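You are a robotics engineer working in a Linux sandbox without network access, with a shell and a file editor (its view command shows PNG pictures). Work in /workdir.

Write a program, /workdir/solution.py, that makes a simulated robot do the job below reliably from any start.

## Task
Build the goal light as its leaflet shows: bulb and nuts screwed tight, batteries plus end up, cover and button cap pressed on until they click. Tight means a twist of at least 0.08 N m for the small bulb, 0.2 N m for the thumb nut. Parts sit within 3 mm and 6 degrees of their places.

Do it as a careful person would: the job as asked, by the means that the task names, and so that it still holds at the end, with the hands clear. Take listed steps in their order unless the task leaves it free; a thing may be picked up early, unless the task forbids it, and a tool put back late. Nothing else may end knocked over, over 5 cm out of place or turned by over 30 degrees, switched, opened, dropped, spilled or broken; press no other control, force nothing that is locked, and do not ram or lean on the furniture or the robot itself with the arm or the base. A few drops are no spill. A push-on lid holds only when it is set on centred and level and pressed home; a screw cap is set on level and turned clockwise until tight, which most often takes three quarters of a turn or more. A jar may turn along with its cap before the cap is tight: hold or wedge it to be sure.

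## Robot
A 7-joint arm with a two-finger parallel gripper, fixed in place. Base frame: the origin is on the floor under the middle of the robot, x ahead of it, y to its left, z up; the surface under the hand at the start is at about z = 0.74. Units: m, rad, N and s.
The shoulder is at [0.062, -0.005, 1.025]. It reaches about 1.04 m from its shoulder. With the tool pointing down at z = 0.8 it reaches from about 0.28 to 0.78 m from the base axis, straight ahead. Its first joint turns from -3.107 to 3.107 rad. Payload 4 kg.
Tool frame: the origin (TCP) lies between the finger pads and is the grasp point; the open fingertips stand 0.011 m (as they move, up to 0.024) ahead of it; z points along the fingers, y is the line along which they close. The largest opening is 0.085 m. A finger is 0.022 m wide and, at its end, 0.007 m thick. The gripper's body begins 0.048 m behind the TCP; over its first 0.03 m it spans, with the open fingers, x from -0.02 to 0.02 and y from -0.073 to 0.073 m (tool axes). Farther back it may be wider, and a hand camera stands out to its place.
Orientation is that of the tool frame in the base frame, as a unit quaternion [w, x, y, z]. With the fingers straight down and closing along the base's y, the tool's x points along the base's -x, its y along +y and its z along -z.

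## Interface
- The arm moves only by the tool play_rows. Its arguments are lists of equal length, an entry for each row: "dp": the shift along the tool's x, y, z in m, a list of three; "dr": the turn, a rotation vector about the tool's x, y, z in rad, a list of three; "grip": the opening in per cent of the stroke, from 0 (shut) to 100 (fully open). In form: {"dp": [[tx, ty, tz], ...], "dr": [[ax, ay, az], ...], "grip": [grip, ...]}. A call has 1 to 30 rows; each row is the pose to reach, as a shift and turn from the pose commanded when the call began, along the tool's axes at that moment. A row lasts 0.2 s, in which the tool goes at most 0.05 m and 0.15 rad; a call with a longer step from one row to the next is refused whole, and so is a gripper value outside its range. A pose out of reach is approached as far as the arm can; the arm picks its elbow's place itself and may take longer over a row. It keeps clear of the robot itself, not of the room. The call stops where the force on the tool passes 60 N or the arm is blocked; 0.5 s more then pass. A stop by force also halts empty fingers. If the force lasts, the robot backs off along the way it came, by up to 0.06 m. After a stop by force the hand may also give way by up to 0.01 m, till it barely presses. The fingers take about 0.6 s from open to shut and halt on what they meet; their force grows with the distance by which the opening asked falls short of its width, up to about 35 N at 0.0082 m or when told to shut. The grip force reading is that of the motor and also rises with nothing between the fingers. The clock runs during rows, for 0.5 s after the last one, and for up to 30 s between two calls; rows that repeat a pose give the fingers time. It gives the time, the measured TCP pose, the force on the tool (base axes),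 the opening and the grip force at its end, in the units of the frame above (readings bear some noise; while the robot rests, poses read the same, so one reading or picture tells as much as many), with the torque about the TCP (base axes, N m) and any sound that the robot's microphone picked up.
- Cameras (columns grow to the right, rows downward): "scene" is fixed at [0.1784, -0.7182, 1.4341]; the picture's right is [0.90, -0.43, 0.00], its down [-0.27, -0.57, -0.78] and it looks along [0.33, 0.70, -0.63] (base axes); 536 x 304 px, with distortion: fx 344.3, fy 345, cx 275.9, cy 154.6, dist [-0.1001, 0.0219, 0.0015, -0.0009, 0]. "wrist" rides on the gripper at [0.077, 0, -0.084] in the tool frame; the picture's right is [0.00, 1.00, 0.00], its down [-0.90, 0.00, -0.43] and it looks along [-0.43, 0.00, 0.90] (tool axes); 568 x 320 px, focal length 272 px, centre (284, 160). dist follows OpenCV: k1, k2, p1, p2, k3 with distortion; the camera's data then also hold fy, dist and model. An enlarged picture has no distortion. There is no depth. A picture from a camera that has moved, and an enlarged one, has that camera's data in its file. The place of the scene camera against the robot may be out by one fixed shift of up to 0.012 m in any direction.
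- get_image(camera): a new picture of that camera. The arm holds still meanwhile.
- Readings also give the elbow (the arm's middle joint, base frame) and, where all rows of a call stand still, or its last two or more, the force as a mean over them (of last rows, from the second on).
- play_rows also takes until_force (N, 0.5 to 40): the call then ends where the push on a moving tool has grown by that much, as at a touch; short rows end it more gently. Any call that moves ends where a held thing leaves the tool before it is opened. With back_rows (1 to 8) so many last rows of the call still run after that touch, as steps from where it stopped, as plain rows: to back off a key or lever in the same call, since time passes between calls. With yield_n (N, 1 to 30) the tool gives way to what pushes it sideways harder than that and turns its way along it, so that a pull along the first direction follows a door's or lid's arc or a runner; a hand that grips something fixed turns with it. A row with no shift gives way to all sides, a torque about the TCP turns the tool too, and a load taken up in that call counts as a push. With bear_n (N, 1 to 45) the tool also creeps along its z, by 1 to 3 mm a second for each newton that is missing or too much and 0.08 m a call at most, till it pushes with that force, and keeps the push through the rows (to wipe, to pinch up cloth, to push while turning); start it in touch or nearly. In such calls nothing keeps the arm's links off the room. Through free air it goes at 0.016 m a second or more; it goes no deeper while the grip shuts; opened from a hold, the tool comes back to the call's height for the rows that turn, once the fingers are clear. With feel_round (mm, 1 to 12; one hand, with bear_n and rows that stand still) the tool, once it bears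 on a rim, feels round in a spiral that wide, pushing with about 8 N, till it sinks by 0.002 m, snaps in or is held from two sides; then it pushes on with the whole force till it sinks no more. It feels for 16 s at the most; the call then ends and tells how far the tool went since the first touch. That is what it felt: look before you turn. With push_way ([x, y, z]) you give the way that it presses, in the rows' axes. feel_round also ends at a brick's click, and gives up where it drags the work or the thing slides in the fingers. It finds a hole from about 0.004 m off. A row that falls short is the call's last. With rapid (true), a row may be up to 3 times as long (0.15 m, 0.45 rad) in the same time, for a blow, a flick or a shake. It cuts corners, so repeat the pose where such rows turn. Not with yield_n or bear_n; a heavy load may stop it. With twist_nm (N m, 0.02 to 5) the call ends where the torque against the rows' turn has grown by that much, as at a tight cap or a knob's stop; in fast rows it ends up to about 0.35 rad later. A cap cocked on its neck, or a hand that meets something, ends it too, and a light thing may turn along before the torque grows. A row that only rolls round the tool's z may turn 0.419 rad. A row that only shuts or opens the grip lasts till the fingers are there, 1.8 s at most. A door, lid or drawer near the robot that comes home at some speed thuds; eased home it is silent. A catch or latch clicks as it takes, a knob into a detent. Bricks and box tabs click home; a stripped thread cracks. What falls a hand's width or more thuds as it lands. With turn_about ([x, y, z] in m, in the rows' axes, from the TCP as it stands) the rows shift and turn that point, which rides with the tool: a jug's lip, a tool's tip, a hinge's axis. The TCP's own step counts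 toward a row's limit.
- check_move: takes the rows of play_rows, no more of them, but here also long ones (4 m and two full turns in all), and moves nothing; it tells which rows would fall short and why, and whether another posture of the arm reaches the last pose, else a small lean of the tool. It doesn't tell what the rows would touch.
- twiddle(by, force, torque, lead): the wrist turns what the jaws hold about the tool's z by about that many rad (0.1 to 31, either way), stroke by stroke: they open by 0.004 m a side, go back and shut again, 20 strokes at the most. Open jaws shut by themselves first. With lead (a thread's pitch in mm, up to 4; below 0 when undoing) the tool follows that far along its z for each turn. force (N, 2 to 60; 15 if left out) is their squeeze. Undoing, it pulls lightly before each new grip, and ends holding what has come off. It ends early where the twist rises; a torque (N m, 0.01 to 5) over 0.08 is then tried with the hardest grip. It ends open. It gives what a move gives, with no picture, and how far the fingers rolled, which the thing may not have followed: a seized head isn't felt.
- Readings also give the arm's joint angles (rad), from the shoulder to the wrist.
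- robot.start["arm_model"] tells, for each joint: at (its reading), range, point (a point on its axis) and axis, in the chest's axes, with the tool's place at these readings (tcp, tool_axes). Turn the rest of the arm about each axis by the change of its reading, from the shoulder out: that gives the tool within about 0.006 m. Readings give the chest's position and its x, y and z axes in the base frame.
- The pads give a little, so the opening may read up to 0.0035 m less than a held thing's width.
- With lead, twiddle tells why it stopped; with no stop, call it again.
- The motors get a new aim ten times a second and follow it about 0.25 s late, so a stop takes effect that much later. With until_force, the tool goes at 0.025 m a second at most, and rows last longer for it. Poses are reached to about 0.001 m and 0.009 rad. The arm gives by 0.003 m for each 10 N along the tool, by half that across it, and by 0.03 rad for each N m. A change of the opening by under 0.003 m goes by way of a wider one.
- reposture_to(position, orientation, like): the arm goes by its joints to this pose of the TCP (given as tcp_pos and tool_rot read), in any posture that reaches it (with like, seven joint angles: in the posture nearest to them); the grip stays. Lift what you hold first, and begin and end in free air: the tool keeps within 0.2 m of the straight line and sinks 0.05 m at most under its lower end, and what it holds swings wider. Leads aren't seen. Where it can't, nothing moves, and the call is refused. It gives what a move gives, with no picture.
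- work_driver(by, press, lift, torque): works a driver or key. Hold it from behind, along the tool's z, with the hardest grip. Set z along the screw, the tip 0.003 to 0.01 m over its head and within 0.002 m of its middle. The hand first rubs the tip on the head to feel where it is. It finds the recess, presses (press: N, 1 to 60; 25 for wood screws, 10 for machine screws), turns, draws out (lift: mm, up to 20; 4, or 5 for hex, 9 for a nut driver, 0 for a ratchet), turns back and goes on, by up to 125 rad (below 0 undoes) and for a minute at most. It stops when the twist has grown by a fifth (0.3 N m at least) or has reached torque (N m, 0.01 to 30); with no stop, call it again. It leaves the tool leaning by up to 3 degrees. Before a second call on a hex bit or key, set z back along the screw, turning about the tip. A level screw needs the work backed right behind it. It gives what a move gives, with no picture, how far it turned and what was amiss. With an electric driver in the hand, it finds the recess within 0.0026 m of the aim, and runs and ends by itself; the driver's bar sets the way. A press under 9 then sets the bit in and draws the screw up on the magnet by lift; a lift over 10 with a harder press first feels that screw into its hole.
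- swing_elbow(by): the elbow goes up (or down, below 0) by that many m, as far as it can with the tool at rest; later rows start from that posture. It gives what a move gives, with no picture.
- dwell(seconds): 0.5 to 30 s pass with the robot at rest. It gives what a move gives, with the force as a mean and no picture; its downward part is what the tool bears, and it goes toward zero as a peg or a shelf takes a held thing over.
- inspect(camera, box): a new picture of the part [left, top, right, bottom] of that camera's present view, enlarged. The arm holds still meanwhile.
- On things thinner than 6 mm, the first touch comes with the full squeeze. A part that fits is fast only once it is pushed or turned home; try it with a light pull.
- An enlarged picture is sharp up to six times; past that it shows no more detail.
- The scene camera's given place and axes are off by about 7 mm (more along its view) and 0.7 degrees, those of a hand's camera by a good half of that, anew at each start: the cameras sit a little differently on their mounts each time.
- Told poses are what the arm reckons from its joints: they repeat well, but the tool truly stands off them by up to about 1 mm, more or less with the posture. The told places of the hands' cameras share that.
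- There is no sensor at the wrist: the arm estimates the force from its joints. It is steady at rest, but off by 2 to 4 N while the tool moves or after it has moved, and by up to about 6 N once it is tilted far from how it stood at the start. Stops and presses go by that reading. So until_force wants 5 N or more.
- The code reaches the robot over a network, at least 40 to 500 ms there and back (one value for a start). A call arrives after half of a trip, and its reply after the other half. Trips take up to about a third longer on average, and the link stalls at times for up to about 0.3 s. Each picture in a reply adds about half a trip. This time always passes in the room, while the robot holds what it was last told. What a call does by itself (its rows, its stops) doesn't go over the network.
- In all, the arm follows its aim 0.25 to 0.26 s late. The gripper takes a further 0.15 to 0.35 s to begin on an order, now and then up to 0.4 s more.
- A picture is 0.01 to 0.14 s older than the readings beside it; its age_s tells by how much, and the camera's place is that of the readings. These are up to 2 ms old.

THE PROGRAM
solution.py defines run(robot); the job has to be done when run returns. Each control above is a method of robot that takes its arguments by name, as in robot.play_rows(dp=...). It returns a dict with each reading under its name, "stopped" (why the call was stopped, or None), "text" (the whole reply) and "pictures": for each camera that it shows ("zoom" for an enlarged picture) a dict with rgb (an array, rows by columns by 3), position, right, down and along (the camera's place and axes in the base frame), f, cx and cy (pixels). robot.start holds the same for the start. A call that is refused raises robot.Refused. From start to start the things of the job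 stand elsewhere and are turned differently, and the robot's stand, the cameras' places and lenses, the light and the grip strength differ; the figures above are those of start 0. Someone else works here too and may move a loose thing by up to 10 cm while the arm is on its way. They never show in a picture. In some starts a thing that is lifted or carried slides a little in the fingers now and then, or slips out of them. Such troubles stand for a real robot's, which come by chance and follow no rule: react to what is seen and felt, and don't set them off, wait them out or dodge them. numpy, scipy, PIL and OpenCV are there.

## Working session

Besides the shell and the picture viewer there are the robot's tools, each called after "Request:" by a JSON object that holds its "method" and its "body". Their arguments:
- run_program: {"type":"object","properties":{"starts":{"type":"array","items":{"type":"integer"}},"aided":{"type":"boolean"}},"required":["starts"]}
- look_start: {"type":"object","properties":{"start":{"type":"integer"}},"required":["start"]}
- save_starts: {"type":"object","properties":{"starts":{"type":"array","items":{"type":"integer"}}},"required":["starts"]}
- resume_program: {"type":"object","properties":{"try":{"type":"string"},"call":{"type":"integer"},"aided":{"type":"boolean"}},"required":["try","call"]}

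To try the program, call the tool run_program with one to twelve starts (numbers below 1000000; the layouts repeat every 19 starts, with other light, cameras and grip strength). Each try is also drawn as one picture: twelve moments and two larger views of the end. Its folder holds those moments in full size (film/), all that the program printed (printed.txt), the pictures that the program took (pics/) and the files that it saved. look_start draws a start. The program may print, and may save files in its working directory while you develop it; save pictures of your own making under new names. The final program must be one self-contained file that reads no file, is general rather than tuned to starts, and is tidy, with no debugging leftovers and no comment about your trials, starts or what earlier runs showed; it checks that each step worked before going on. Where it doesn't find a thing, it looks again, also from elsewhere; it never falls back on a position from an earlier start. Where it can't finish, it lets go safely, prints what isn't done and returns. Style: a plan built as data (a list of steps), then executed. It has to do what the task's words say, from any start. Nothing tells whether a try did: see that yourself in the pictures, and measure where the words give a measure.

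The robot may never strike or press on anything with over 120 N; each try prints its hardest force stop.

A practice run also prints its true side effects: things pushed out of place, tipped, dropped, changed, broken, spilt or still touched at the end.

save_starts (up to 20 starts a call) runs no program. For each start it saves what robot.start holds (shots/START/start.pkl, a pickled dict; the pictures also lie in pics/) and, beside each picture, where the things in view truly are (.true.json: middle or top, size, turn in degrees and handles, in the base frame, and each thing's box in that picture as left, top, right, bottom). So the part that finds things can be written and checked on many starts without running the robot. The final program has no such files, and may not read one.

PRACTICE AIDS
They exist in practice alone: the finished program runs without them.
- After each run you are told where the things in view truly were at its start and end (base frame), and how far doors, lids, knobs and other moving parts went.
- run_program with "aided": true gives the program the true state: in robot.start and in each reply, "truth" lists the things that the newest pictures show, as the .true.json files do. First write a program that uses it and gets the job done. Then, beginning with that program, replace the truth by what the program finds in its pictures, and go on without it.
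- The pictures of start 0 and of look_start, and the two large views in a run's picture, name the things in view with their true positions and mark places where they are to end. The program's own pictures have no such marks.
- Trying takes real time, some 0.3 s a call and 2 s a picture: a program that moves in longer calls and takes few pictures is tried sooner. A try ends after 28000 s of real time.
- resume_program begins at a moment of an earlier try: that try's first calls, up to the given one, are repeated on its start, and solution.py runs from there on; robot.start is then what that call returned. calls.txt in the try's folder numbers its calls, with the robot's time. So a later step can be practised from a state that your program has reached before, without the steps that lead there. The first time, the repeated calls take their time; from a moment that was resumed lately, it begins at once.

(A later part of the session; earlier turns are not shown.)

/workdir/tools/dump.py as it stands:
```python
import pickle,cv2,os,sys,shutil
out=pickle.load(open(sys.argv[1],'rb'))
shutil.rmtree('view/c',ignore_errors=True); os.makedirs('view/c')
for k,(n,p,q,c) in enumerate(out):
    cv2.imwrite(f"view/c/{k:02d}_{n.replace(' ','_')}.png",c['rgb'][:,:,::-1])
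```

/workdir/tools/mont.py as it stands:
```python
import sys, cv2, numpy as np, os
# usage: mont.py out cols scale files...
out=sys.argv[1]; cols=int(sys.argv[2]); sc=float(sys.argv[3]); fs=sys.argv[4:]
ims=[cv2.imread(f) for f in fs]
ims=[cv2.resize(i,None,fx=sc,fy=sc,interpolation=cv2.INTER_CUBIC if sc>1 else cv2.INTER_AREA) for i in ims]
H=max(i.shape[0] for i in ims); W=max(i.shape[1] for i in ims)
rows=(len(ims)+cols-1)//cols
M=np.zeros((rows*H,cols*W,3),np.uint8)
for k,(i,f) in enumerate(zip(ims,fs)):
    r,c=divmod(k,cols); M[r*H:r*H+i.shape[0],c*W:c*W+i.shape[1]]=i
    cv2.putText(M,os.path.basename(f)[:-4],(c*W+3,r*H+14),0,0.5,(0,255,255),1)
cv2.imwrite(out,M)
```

Request:
{"method": "run_program", "body": {"starts": [6,13,17], "aided": true}}

```text
start 6: the program ran to its end; ended at 46 s after 33 calls; force stops 0; side effects: none; picture: runs/009_start6/film.png
truly, at the start (base frame, m): lamp reflector middle [0.662, 0.235, 0.768], turned 36.0 degrees; red lens middle [0.848, 0.307, 0.786], turned 91.0 degrees; wire guard middle [0.444, 0.227, 0.798], turned -88.0 degrees; blue battery middle [0.722, -0.094, 0.765], turned -130.0 degrees; blue battery middle [0.662, -0.236, 0.765], turned -113.0 degrees; small bulb middle [0.843, 0.14, 0.764], turned 165.0 degrees; thumb nut middle [0.589, -0.298, 0.747], turned -19.0 degrees; thumb nut middle [0.759, -0.372, 0.747], turned 146.0 degrees; battery cover middle [0.672, -0.354, 0.758], turned -71.0 degrees; yellow button cap middle [0.385, -0.273, 0.749], turned 55.0 degrees; goal light base middle [0.62, -0.013, 0.769], turned -90.0 degrees; bulb rest middle [0.585, 0.185, 0.749], turned -90.0 degrees
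truly, at the end (base frame, m): lamp reflector middle [0.662, 0.235, 0.768], turned 36.0 degrees; red lens middle [0.848, 0.307, 0.786], turned 91.0 degrees; wire guard middle [0.444, 0.227, 0.798], turned -88.0 degrees; blue battery middle [0.722, -0.094, 0.765], turned -130.0 degrees; blue battery middle [0.662, -0.236, 0.765], turned -113.0 degrees; small bulb middle [0.843, 0.14, 0.764], turned 165.0 degrees; thumb nut middle [0.589, -0.298, 0.747], turned -19.0 degrees; thumb nut middle [0.759, -0.372, 0.747], turned 146.0 degrees; battery cover middle [0.672, -0.354, 0.758], turned -71.0 degrees; yellow button cap middle [0.385, -0.273, 0.749], turned 55.0 degrees; goal light base middle [0.62, -0.013, 0.769], turned -90.0 degrees; goal light leaflet middle [0.875, -0.122, 0.873], turned -87.0 degrees; bulb rest middle [0.585, 0.185, 0.749], turned -90.0 degrees
truly, parts that move: neck spring turns from 0 (shut) to 10 (open) degrees: 0 at the start, 0 to 0 on the way, 0 at the end
['mean force: [0.27, 0.76, 1.29]']
['mean force: [-0.73, 0.43, 1.92]']
['mean force: [0.63, -1.25, 2.92]']
['mean force: [0.27, 1.2, 1.84]']
['mean force: [-1.38, 0.95, 2.6]']
['mean force: [0.58, 0.77, 1.64]']

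start 13: the program ran to its end; ended at 53 s after 33 calls; force stops 0; side effects: none; picture: runs/009_start13/film.png
truly, at the start (base frame, m): lamp reflector middle [0.345, 0.228, 0.768], turned 10.0 degrees; red lens middle [0.758, 0.533, 0.786], turned -158.0 degrees; wire guard middle [0.481, 0.536, 0.798], turned 157.0 degrees; blue battery middle [0.73, -0.111, 0.765], turned 13.0 degrees; blue battery middle [0.724, 0.101, 0.765], turned -42.0 degrees; small bulb middle [0.75, 0.295, 0.764], turned -18.0 degrees; thumb nut middle [0.504, 0.125, 0.747], turned -129.0 degrees; thumb nut middle [0.523, -0.004, 0.747], turned -175.0 degrees; battery cover middle [0.66, -0.283, 0.758], turned -114.0 degrees; yellow button cap middle [0.578, -0.161, 0.749], turned 44.0 degrees; bulb rest middle [0.585, 0.335, 0.749], turned -90.0 degrees
truly, at the end (base frame, m): lamp reflector middle [0.345, 0.228, 0.768], turned 10.0 degrees; red lens middle [0.758, 0.533, 0.786], turned -158.0 degrees; wire guard middle [0.481, 0.536, 0.798], turned 157.0 degrees; blue battery middle [0.73, -0.111, 0.765], turned 13.0 degrees; blue battery middle [0.724, 0.101, 0.765], turned -42.0 degrees; small bulb middle [0.75, 0.295, 0.764], turned -18.0 degrees; thumb nut middle [0.504, 0.125, 0.747], turned -129.0 degrees; thumb nut middle [0.523, -0.004, 0.747], turned -175.0 degrees; battery cover middle [0.66, -0.283, 0.758], turned -114.0 degrees; yellow button cap middle [0.578, -0.161, 0.749], turned 44.0 degrees; goal light base middle [0.62, 0.137, 0.769], turned -90.0 degrees; bulb rest middle [0.585, 0.335, 0.749], turned -90.0 degrees; goal light leaflet middle [0.901, 0.227, 0.873], turned -84.0 degrees
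truly, parts that move: neck spring turns from 0 (shut) to 10 (open) degrees: 0 at the start, 0 to 0 on the way, 0 at the end
['mean force: [0.01, 1.77, 1.12]']
['mean force: [-0.15, 1.56, 0.28]']
['mean force: [-1.0, 1.53, 0.54]']
['mean force: [-0.51, 2.38, 0.69]']
['mean force: [-0.61, 0.71, 1.38]']
['mean force: [-0.49, 1.1, -0.13]']

start 17: the program ran to its end; ended at 49 s after 33 calls; force stops 0; side effects: none; picture: runs/009_start17/film.png
truly, at the start (base frame, m): lamp reflector middle [0.497, 0.158, 0.768], turned -146.0 degrees; red lens middle [0.418, 0.314, 0.786], turned 152.0 degrees; wire guard middle [0.673, 0.557, 0.798], turned 156.0 degrees; blue battery middle [0.769, 0.07, 0.765], turned -15.0 degrees; blue battery middle [0.666, -0.163, 0.765], turned 153.0 degrees; small bulb middle [0.565, 0.212, 0.764], turned 119.0 degrees; thumb nut middle [0.73, -0.215, 0.747], turned -32.0 degrees; thumb nut middle [0.778, 0.015, 0.747], turned -106.0 degrees; battery cover middle [0.775, -0.068, 0.758], turned 98.0 degrees; yellow button cap middle [0.626, -0.064, 0.749], turned -126.0 degrees; neck spring middle [0.65, -0.385, 0.855], turned to 0.0 degrees (shut 0.0, open 10.0); goalie body middle [0.644, -0.385, 0.786], turned -90.0 degrees; tiny puck middle [0.635, -0.31, 0.745], turned -90.0 degrees; bobblehead plinth middle [0.655, -0.5, 0.752], turned -90.0 degrees
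truly, at the end (base frame, m): lamp reflector middle [0.497, 0.158, 0.768], turned -146.0 degrees; red lens middle [0.418, 0.314, 0.786], turned 152.0 degrees; wire guard middle [0.673, 0.557, 0.798], turned 156.0 degrees; blue battery middle [0.769, 0.07, 0.765], turned -15.0 degrees; blue battery middle [0.666, -0.163, 0.765], turned 153.0 degrees; small bulb middle [0.565, 0.212, 0.764], turned 119.0 degrees; thumb nut middle [0.73, -0.215, 0.747], turned -32.0 degrees; thumb nut middle [0.778, 0.015, 0.747], turned -106.0 degrees; battery cover middle [0.775, -0.068, 0.758], turned 98.0 degrees; yellow button cap middle [0.626, -0.064, 0.749], turned -126.0 degrees; goal light base middle [0.67, 0.137, 0.769], turned -90.0 degrees; goal light leaflet middle [0.933, 0.1, 0.873], turned -85.0 degrees; bulb rest middle [0.635, 0.335, 0.749], turned -90.0 degrees
truly, parts that move: neck spring turns from 0 (shut) to 10 (open) degrees: 0 at the start, 0 to 0 on the way, 0 at the end
['mean force: [-0.92, 1.24, 0.68]']
['mean force: [1.48, 0.34, -0.63]']
['mean force: [0.53, 0.33, 1.51]']
['mean force: [1.09, 1.53, -0.34]']
['mean force: [1.54, 1.36, 1.14]']
['mean force: [0.06, 0.97, 0.95]']
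```

```bash
cd /workdir; ls runs; cat runs/*start6/printed.txt runs/*start13/printed.txt runs/*start17/printed.txt| cut -c1-300; python3 tools/dump.py runs/*start6/close.pkl; python3 tools/mont.py view/a.png 4 0.85 view/c/*.png $(ls runs/*start6/pics/*zoom.png | tail -1) $(ls runs/*start13/pics/*zoom.png | tail -1) $(ls runs/*start17/pics/*zoom.png | tail -1)
```

```text
002_start0
003_start0
004_start0
005_start0
006_start0
007_start0
008_start0
009_start13
009_start17
009_start6
['mean force: [0.27, 0.76, 1.29]']
['mean force: [-0.73, 0.43, 1.92]']
['mean force: [0.63, -1.25, 2.92]']
['mean force: [0.27, 1.2, 1.84]']
['mean force: [-1.38, 0.95, 2.6]']
['mean force: [0.58, 0.77, 1.64]']
['mean force: [0.01, 1.77, 1.12]']
['mean force: [-0.15, 1.56, 0.28]']
['mean force: [-1.0, 1.53, 0.54]']
['mean force: [-0.51, 2.38, 0.69]']
['mean force: [-0.61, 0.71, 1.38]']
['mean force: [-0.49, 1.1, -0.13]']
['mean force: [-0.92, 1.24, 0.68]']
['mean force: [1.48, 0.34, -0.63]']
['mean force: [0.53, 0.33, 1.51]']
['mean force: [1.09, 1.53, -0.34]']
['mean force: [1.54, 1.36, 1.14]']
['mean force: [0.06, 0.97, 0.95]']
```

View /workdir/view/a.png

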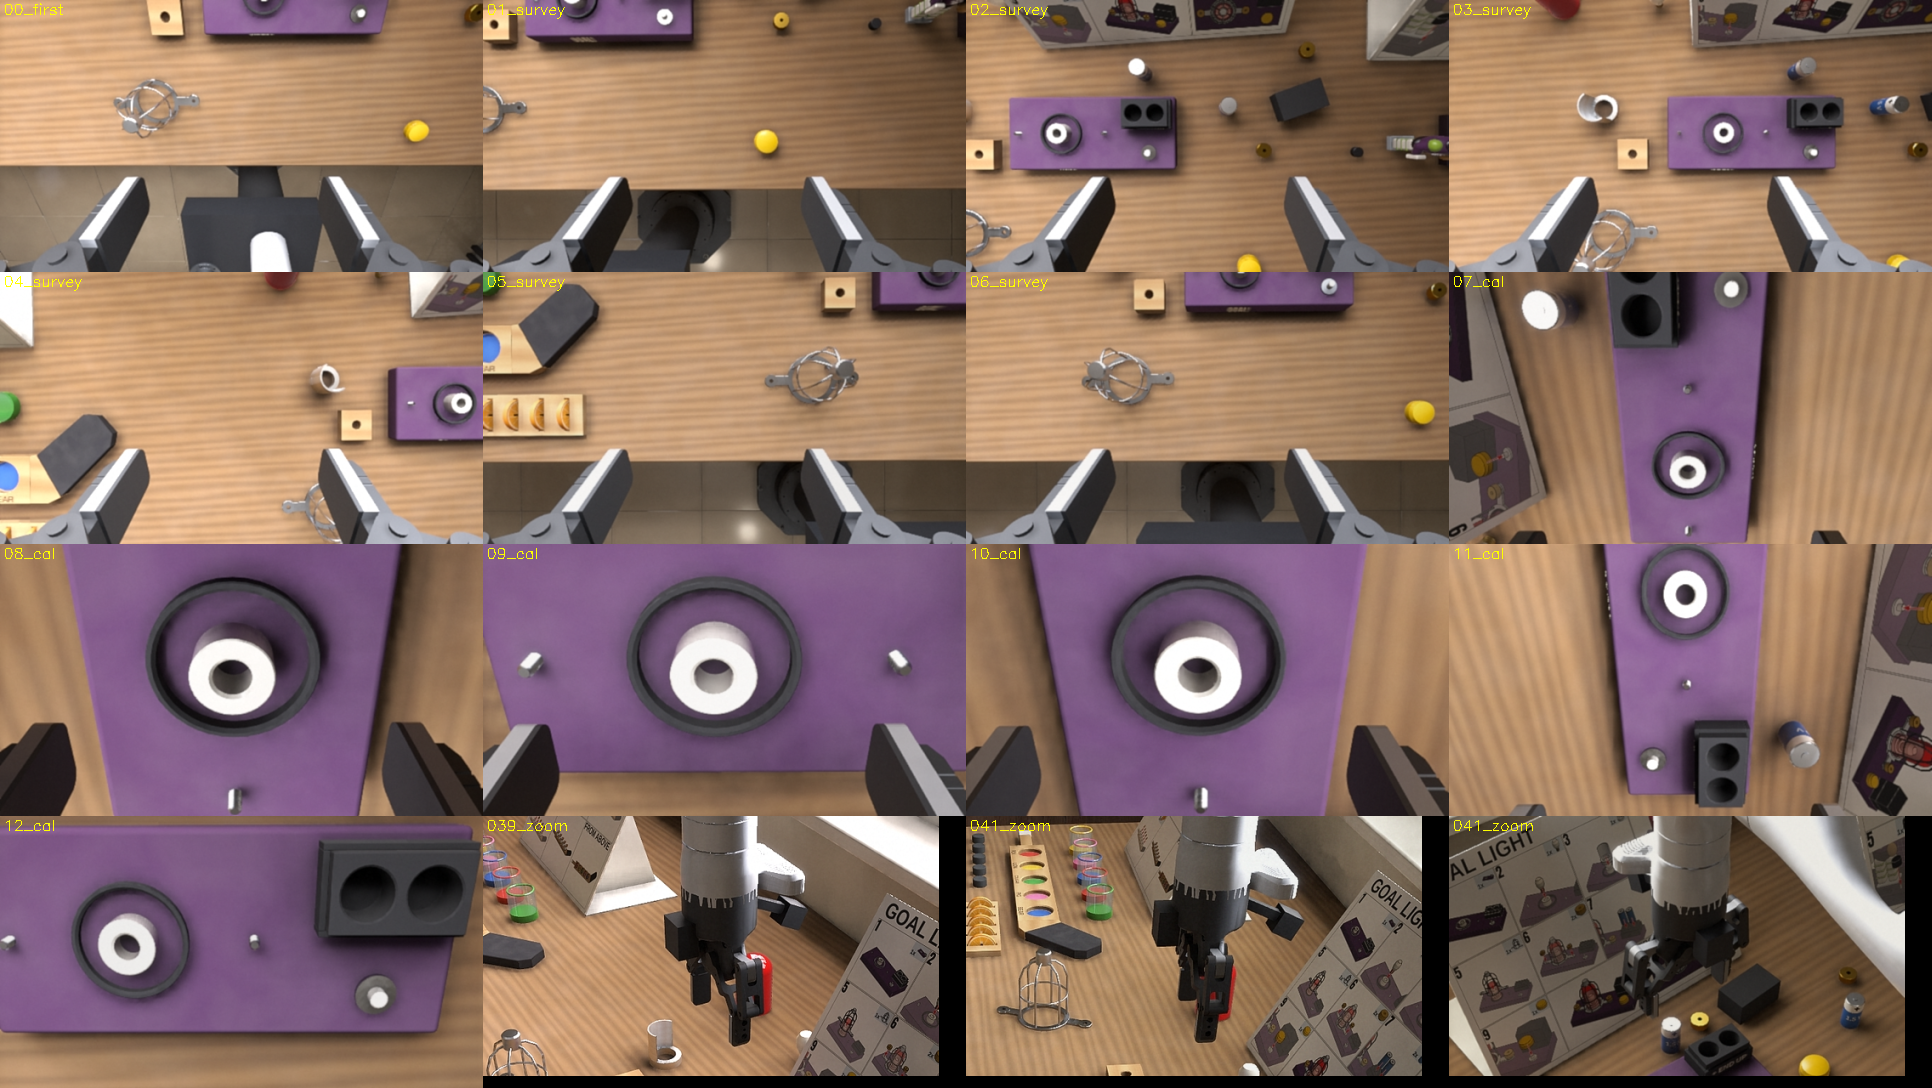

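```bash
cd /workdir; ls; ls tools runs; cat tools/exlib.py; cat tools/geo.py
```

```text
pics
runs
shots
solution.py
start0
tools
view
runs:
002_start0
003_start0
004_start0
005_start0
006_start0
007_start0
008_start0
009_start13
009_start17
009_start6

tools:
cal0.py
cal1.py
cal2.py
cal3.py
chk1.py
dims.py
dims2.py
dump.py
exlib.py
geo.py
lst.py
mont.py
sheet.py
import numpy as np, cv2, pickle
from scipy.spatial.transform import Rotation as Rot
VERB=False; DOWN=np.diag([-1.,1,-1]); PI=np.pi
def rz(a): return Rot.from_rotvec([0,0,a]).as_matrix()
def ry(a): return Rot.from_rotvec([0,a,0]).as_matrix()
def rx(a): return Rot.from_rotvec([a,0,0]).as_matrix()
def q2R(q): return Rot.from_quat([q[1],q[2],q[3],q[0]]).as_matrix()
def R2q(R): q=Rot.from_matrix(R).as_quat(); return [q[3],q[0],q[1],q[2]]
def ori(yaw,pitch=0): return rz(yaw)@ry(-pitch)@DOWN
CAMP=np.array([0.077,0,-0.084]); CAMR=np.array([[0,1,0],[-0.9022,0,-0.4313],[-0.4313,0,0.9022]])
class Arm:
    def __init__(s,robot):
        s.r=robot; s.g=100; s.take(robot.start); s.log=[]; s.sync()
    def take(s,o):
        s.last=o; s.p=np.array(o['tcp_pos']); s.R=q2R(o['tool_rot']); s.q=np.array(o['joint angles'])
        return o
    def sync(s): s.cp=s.p.copy(); s.cR=s.R.copy()
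    def home(s,p,yaw=PI):
        az=np.arctan2(p[1],p[0])
        o=s.take(s.r.reposture_to(position=list(p),orientation=R2q(ori(yaw)),like=[az,0.4,0,1.4,0,1.3,yaw-az-PI])); s.cp=np.array(p,float); s.cR=ori(yaw); return o
    def go(s,p,R=None,g=None,step=0.045,rstep=0.14,**kw):
        p=np.array(p,float); R=s.cR if R is None else R; g=s.g if g is None else g
        dp=s.cR.T@(p-s.cp); dr=Rot.from_matrix(s.cR.T@R).as_rotvec()
        n=max(1,int(np.ceil(max(np.linalg.norm(dp)/step,np.linalg.norm(dr)/rstep))))
        assert n<=30
        o=s.take(s.r.play_rows(dp=[(dp*(i+1)/n).tolist() for i in range(n)],dr=[(dr*(i+1)/n).tolist() for i in range(n)],grip=[g]*n,**kw))
        s.g=g; s.cp=p; s.cR=R
        extra=[l for l in o['text'].split('\n') if l.split(':')[0] not in ('t','tcp_pos','tool_rot','force','moment','opening','grip_force','joint angles','elbow','chest position','chest axes',"joints allow a turn about the tool's z of")]
        if extra: print(extra)
        if VERB: print("go",p.round(4),'err mm',((s.p-p)*1e3).round(1),'mrad',(Rot.from_matrix(s.R@R.T).as_rotvec()*1e3).round(0),'F',o['force'],'M',o['moment'],'t',o['t'],'op',o['opening'],o['grip_force'],o['stopped'] or '')
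        if o['stopped'] or np.linalg.norm(s.p-p)>0.005 and not kw.get('keep'): s.sync(); print('SYNC')
        return o
    def cam(s):
        return dict(position=s.p+s.R@CAMP,right=s.R@CAMR[0],down=s.R@CAMR[1],along=s.R@CAMR[2],f=271.8,cx=284,cy=160)
    def shot(s,name,P=None,half=None):
        if P is None: c=s.r.get_image(camera='wrist')['pictures']['wrist']
        else:
            u,v,z=proj(s.cam(),P); h=min(160,max(half*271.8/z,320/12)); w=h*568/320
            u=np.clip(u,w,568-w); v=np.clip(v,h,320-h)
            c=s.r.inspect(camera='wrist',box=[int(u-w),int(v-h),int(u+w),int(v+h)])['pictures']['zoom']
        s.log.append((name,s.last['tcp_pos'],s.last['tool_rot'],c)); return c
    def aim(s,P,R,dist,ray=(-0.30,0,0.954)):
        return np.array(P)-R@np.array(ray)*dist-R@CAMP
def proj(c,P):
    d=np.array(P)-c['position']; z=d@c['along']
    return c['cx']+c['f']*(d@c['right'])/z, c['cy']+c['f']*(d@c['down'])/z, z

def show(o):
    print('   ',' | '.join(l for l in o['text'].split('\n') if l.split(':')[0] not in ('elbow','chest position','chest axes',"joints allow a turn about the tool's z of")))
def tru(o,name):
    print('    truth',[t for t in o.get('truth',[]) if name in t['name']])
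import numpy as np, cv2, pickle
from scipy.spatial.transform import Rotation as Rot
from scipy.optimize import least_squares
class View:
    def __init__(s,c,cal=np.zeros(6)):
        s.c=c; s.rgb=c['rgb']; s.f,s.cx,s.cy=c['f'],c['cx'],c['cy']
        s.A0=np.array([c['right'],c['down'],c['along']]); s.p0=np.array(c['position']); s.set(cal)
        s.img=cv2.GaussianBlur(s.rgb.astype(np.float32),(0,0),0.8)
    def set(s,cal):
        s.pos=s.p0+s.A0.T@cal[:3]; s.A=Rot.from_rotvec(cal[3:6]).as_matrix()@s.A0
    def proj(s,P):
        d=(np.asarray(P)-s.pos)@s.A.T
        return d[...,:2]/d[...,2:]*s.f+[s.cx-0.5,s.cy-0.5]
    def onto(s,uv,z):
        uv=np.asarray(uv,float); d=np.concatenate([(uv-[s.cx-0.5,s.cy-0.5])/s.f,np.ones(uv.shape[:-1]+(1,))],-1)@s.A
        return s.pos+d*((z-s.pos[2])/d[...,2:])
    def edges(s,uv,n,w):
        k=np.arange(-w-1,w+1.01,0.5); t=np.stack([-n[:,1],n[:,0]],1); prof=0
        for o in (-1.5,0,1.5):
            q=(uv[:,None]+k[None,:,None]*n[:,None]+o*t[:,None]).astype(np.float32)
            prof=prof+cv2.remap(s.img,q[...,0],q[...,1],cv2.INTER_LINEAR,borderMode=cv2.BORDER_REPLICATE)/3
        g=np.linalg.norm(prof[:,2:]-prof[:,:-2],axis=2); k=k[1:-1]
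        pk=(g[:,1:-1]>=g[:,2:])&(g[:,1:-1]>g[:,:-2])
        sc=g[:,1:-1]*pk*np.exp(-0.5*(k[1:-1]/w*1.3)**2); j=sc.argmax(1)+1; i=np.arange(len(uv))
        a,b,c=g[i,j-1],g[i,j],g[i,j+1]
        off=k[j]+0.25*(a-c)/np.minimum(a-2*b+c,-1e-6)
        H,W=s.rgb.shape[:2]
        ok=(sc.max(1)>3)&(uv[:,0]>3)&(uv[:,0]<W-4)&(uv[:,1]>3)&(uv[:,1]<H-4)
        return off,ok,b
def circ(x,y,z,r,n=60,a0=0,a1=2*np.pi):
    a=a0+(np.arange(n)+0.5)/n*(a1-a0)
    return np.stack([x+r*np.cos(a),y+r*np.sin(a),np.full(n,z)],1),np.stack([-np.sin(a),np.cos(a),0*a],1)
def line(a,b,n=20):
    a=np.array(a,float);b=np.array(b,float);t=(np.arange(n)+0.5)/n
    return a+t[:,None]*(b-a),np.tile((b-a)/np.linalg.norm(b-a),(n,1))
def cat(L): return np.vstack([l[0] for l in L]),np.vstack([l[1] for l in L])
def fit(views,model,x0,ws=(8,5,3,2,2),prior=None,verbose=True):
    """model(x,k,view)->(P,T); may set the view's calibration"""
    x=np.array(x0,float)
    for w in ws:
        D=[]
        for k,v in enumerate(views):
            P,T=model(x,k,v); uv=v.proj(P); t=v.proj(P+1e-4*T)-uv; t/=np.linalg.norm(t,axis=1,keepdims=True)
            n=np.stack([-t[:,1],t[:,0]],1); off,ok,g=v.edges(uv,n,w); D.append((uv+n*off[:,None],n,ok))
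        def res(x):
            r=[]
            for k,(v,(q,n,ok)) in enumerate(zip(views,D)):
                P,T=model(x,k,v); r.append((((v.proj(P)-q)*n).sum(1))[ok])
            if prior: r.append(prior(x))
            return np.concatenate(r)
        s=least_squares(res,x,loss='cauchy',f_scale=max(0.5,w/4),x_scale=1e-3,diff_step=None,max_nfev=15); x=s.x
        if verbose: print('w',w,'n',len(s.fun),'med',np.median(abs(s.fun)).round(3))
    return x
def draw(v,P,sc=2,col=(0,255,0)):
    im=cv2.resize(v.rgb,None,fx=sc,fy=sc,interpolation=cv2.INTER_CUBIC)
    for u in (v.proj(P)+0.5)*sc-0.5: cv2.circle(im,(int(round(u[0])),int(round(u[1]))),1,col,-1)
    return im
def sheet(ims,cols,fn):
    H=max(i.shape[0] for i in ims); W=max(i.shape[1] for i in ims); rows=(len(ims)+cols-1)//cols
    M=np.zeros((rows*H,cols*W,3),np.uint8)
    for k,i in enumerate(ims):
        r,c=divmod(k,cols); M[r*H:r*H+i.shape[0],c*W:c*W+i.shape[1]]=i
    cv2.imwrite(fn,M[:,:,::-1])
def revolve(prof,c,sharp=(),n=48,per=0.002):
    """prof: outer profile from the bottom centre to the top centre; c: camera in the part's frame"""
    prof=np.array(prof,float); d=np.diff(prof,axis=0); N=np.stack([d[:,1],-d[:,0]],1); N/=np.linalg.norm(N,axis=1,keepdims=True)
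    rho=np.hypot(c[0],c[1]); az=np.arctan2(c[1],c[0]); out=[]
    a=az+(np.arange(n)+.5)/n*2*np.pi
    front=N[:,:1]*(rho*np.cos(a-az)-prof[:-1,:1])+N[:,1:]*(c[2]-prof[:-1,1:])>0
    S=[]
    for i in range(1,len(prof)-1):
        m=(front[i-1]|front[i]) if i in sharp else (front[i-1]^front[i])
        S+=[(i,i,0,t) for t in a[m]]
    for i in range(len(N)):
        if abs(N[i,0])>1e-6:
            cs=(N[i,0]*prof[i,0]+N[i,1]*(prof[i,1]-c[2]))/(N[i,0]*rho)
            if abs(cs)<1:
                k=max(1,int(np.linalg.norm(d[i])/per))
                S+=[(i,i+1,(j+.5)/k,az+s*np.arccos(cs)) for j in range(k) for s in(-1,1)]
    return np.array(S)
def rev_pts(prof,S):
    prof=np.array(prof,float); i=S[:,0].astype(int); j=S[:,1].astype(int); rz=prof[i]+(prof[j]-prof[i])*S[:,2:3]; a=S[:,3]
    P=np.stack([rz[:,0]*np.cos(a),rz[:,0]*np.sin(a),rz[:,1]],1); d=prof[j]-prof[i]
    T=np.where((i==j)[:,None],np.stack([-np.sin(a),np.cos(a),0*a],1),np.stack([d[:,0]*np.cos(a),d[:,0]*np.sin(a),d[:,1]],1))
    return P,T/np.linalg.norm(T,axis=1,keepdims=True)
def rev_vis(prof,S,c):
    prof=np.array(prof,float); P,_=rev_pts(prof,S); ok=np.ones(len(P),bool)
    for z in np.linspace(0.0002,prof[-1,1]-0.0002,40):
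        t=(z-P[:,2])/(c[2]-P[:,2]); Q=P+(c-P)*t[:,None]
        ok&=~((t>0)&(np.hypot(Q[:,0],Q[:,1])<np.interp(z,prof[1:-1,1],prof[1:-1,0])-0.0003))
    return S[ok]
```

```bash
cd /workdir; sed -n '/^def run/,$p' solution.py; ls runs/009_start6 runs/009_start6/* | head -60; ls shots/0 shots/0/pics; cat shots/0/pics/*wrist*.true.json | head -80
```

```text
def run(robot):
    a=Arm(robot)
    a.home([0.5,0.07,1.08]); a.shot('first')
    T={}
    def note(o):
        for t in o.get('truth',[]): T[(t['name'],tuple(t.get('centre',())))]=t
    note(robot.start)
    R=ori(PI,-0.44)
    for x,y in ((0.40,-0.2),(0.62,-0.2),(0.62,0.09),(0.62,0.38),(0.40,0.38),(0.40,0.09)):
        note(a.go(np.array([x,y,1.15])-R@CAMP,R)); a.shot('survey')
    b=[t for t in T.values() if t['name']=='goal light base'][0]['centre']
    S=np.array([b[0],b[1]+0.0475,0.784])
    for yaw,h in ((PI/2,0.19),(PI/2,0.05),(PI,0.05),(1.5*PI,0.05),(1.5*PI,0.19),(PI,0.19)):
        if h>0.1:
            P=S+[0,-0.06,0]; a.go(P+[0,0,h],ori(yaw)); a.go(a.cp); a.shot('cal',P,0.075 if yaw==PI else 0.11)
        else:
            a.go(S+[0,0,h],ori(yaw)); a.go(a.cp); a.shot('cal',S,0.05)
    c=robot.start['pictures']['scene']; u,v,z=proj(c,a.p+[0,0,0.07]); h=0.13*c['f']/z
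    robot.inspect(camera='scene',box=[int(u-h*1.7),max(0,int(v-h)),int(u+h*1.7),int(v+h)])
    pickle.dump(a.log,open('close.pkl','wb')); pickle.dump(list(T.values()),open('truth.pkl','wb'))
runs/009_start6/calls.txt
runs/009_start6/close.pkl
runs/009_start6/film.png
runs/009_start6/printed.txt
runs/009_start6/solution.py
runs/009_start6/truth.pkl

runs/009_start6:
calls.txt
close.pkl
film
film.png
pics
printed.txt
solution.py
truth.pkl

runs/009_start6/film:
00_0s.png
01_8s.png
02_8s.png
03_16s.png
04_21s.png
05_27s.png
06_27s.png
07_35s.png
08_41s.png
09_46s.png
10_46s.png
11_46s.png

runs/009_start6/pics:
000_scene.json
000_scene.png
000_wrist.json
000_wrist.png
003_wrist.json
003_wrist.png
005_wrist.json
005_wrist.png
007_wrist.json
007_wrist.png
010_wrist.json
010_wrist.png
012_wrist.json
012_wrist.png
015_wrist.json
015_wrist.png
017_wrist.json
017_wrist.png
021_zoom.json
021_zoom.png
024_zoom.json
024_zoom.png
028_zoom.json
028_zoom.png
031_zoom.json
031_zoom.png
035_zoom.json
035_zoom.png
shots/0:
pics
start.pkl

shots/0/pics:
000_scene.json
000_scene.png
000_scene.true.json
000_wrist.json
000_wrist.png
000_wrist.true.json
{"time_s": 0.0, "things": [{"name": "lamp reflector", "centre": [0.457, 0.15, 0.768], "size": [0.047, 0.047, 0.056], "yaw": 130.0, "tilt": 0, "foot_top_z": [0.74, 0.796], "box": [143, 95, 197, 136]}, {"name": "red lens", "centre": [0.65, 0.234, 0.786], "size": [0.058, 0.058, 0.092], "yaw": 146.0, "tilt": 0, "foot_top_z": [0.74, 0.832], "box": [221, 211, 264, 275]}, {"name": "wire guard", "centre": [0.408, 0.259, 0.798], "size": [0.162, 0.084, 0.117], "yaw": -2.0, "tilt": 0, "foot_top_z": [0.74, 0.857], "box": [214, 6, 289, 136]}, {"name": "blue battery", "centre": [0.394, -0.018, 0.765], "size": [0.026, 0.026, 0.05], "yaw": -57.0, "tilt": 0, "foot_top_z":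 [0.74, 0.79], "box": [0, 52, 49, 80]}, {"name": "blue battery", "centre": [0.419, -0.07, 0.765], "size": [0.026, 0.026, 0.05], "yaw": 151.0, "tilt": 0, "foot_top_z": [0.74, 0.79], "box": [0, 76, 17, 95]}, {"name": "small bulb", "centre": [0.696, 0.01, 0.764], "size": [0.028, 0.028, 0.048], "yaw": -66.0, "tilt": 0, "foot_top_z": [0.74, 0.788], "box": [98, 243, 121, 269]}, {"name": "thumb nut", "centre": [0.546, -0.294, 0.747], "size": [0.026, 0.026, 0.015], "yaw": 96.0, "tilt": 0, "foot_top_z": [0.74, 0.755]}, {"name": "thumb nut", "centre": [0.458, 0.014, 0.747], "size": [0.026, 0.026, 0.015], "yaw": -93.0, "tilt": 0, "foot_top_z": [0.74, 0.755], "box": [63, 104, 88, 125]}, {"name": "battery cover", "centre": [0.634, -0.392, 0.758], "size": [0.077, 0.047, 0.037], "yaw": 118.0, "tilt": 0, "foot_top_z": [0.74, 0.777]}, {"name": "yellow button cap", "centre": [0.418, -0.319, 0.749], "size": [0.04, 0.04, 0.018], "yaw": 132.0, "tilt": 0, "foot_top_z": [0.74, 0.758]}, {"name": "bulb rest", "centre": [0.535, 0.185, 0.749], "size": [0.05, 0.05, 0.018], "yaw": -90.0, "tilt": 0, "foot_top_z": [0.74, 0.758], "box": [188, 148, 228, 183]}, {"name": "goal light base", "centre": [0.57, -0.013, 0.769], "size": [0.275, 0.12, 0.058], "yaw": -90.0, "tilt": 0, "foot_top_z": [0.74, 0.798], "box": [0, 148, 177, 233]}]}
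```

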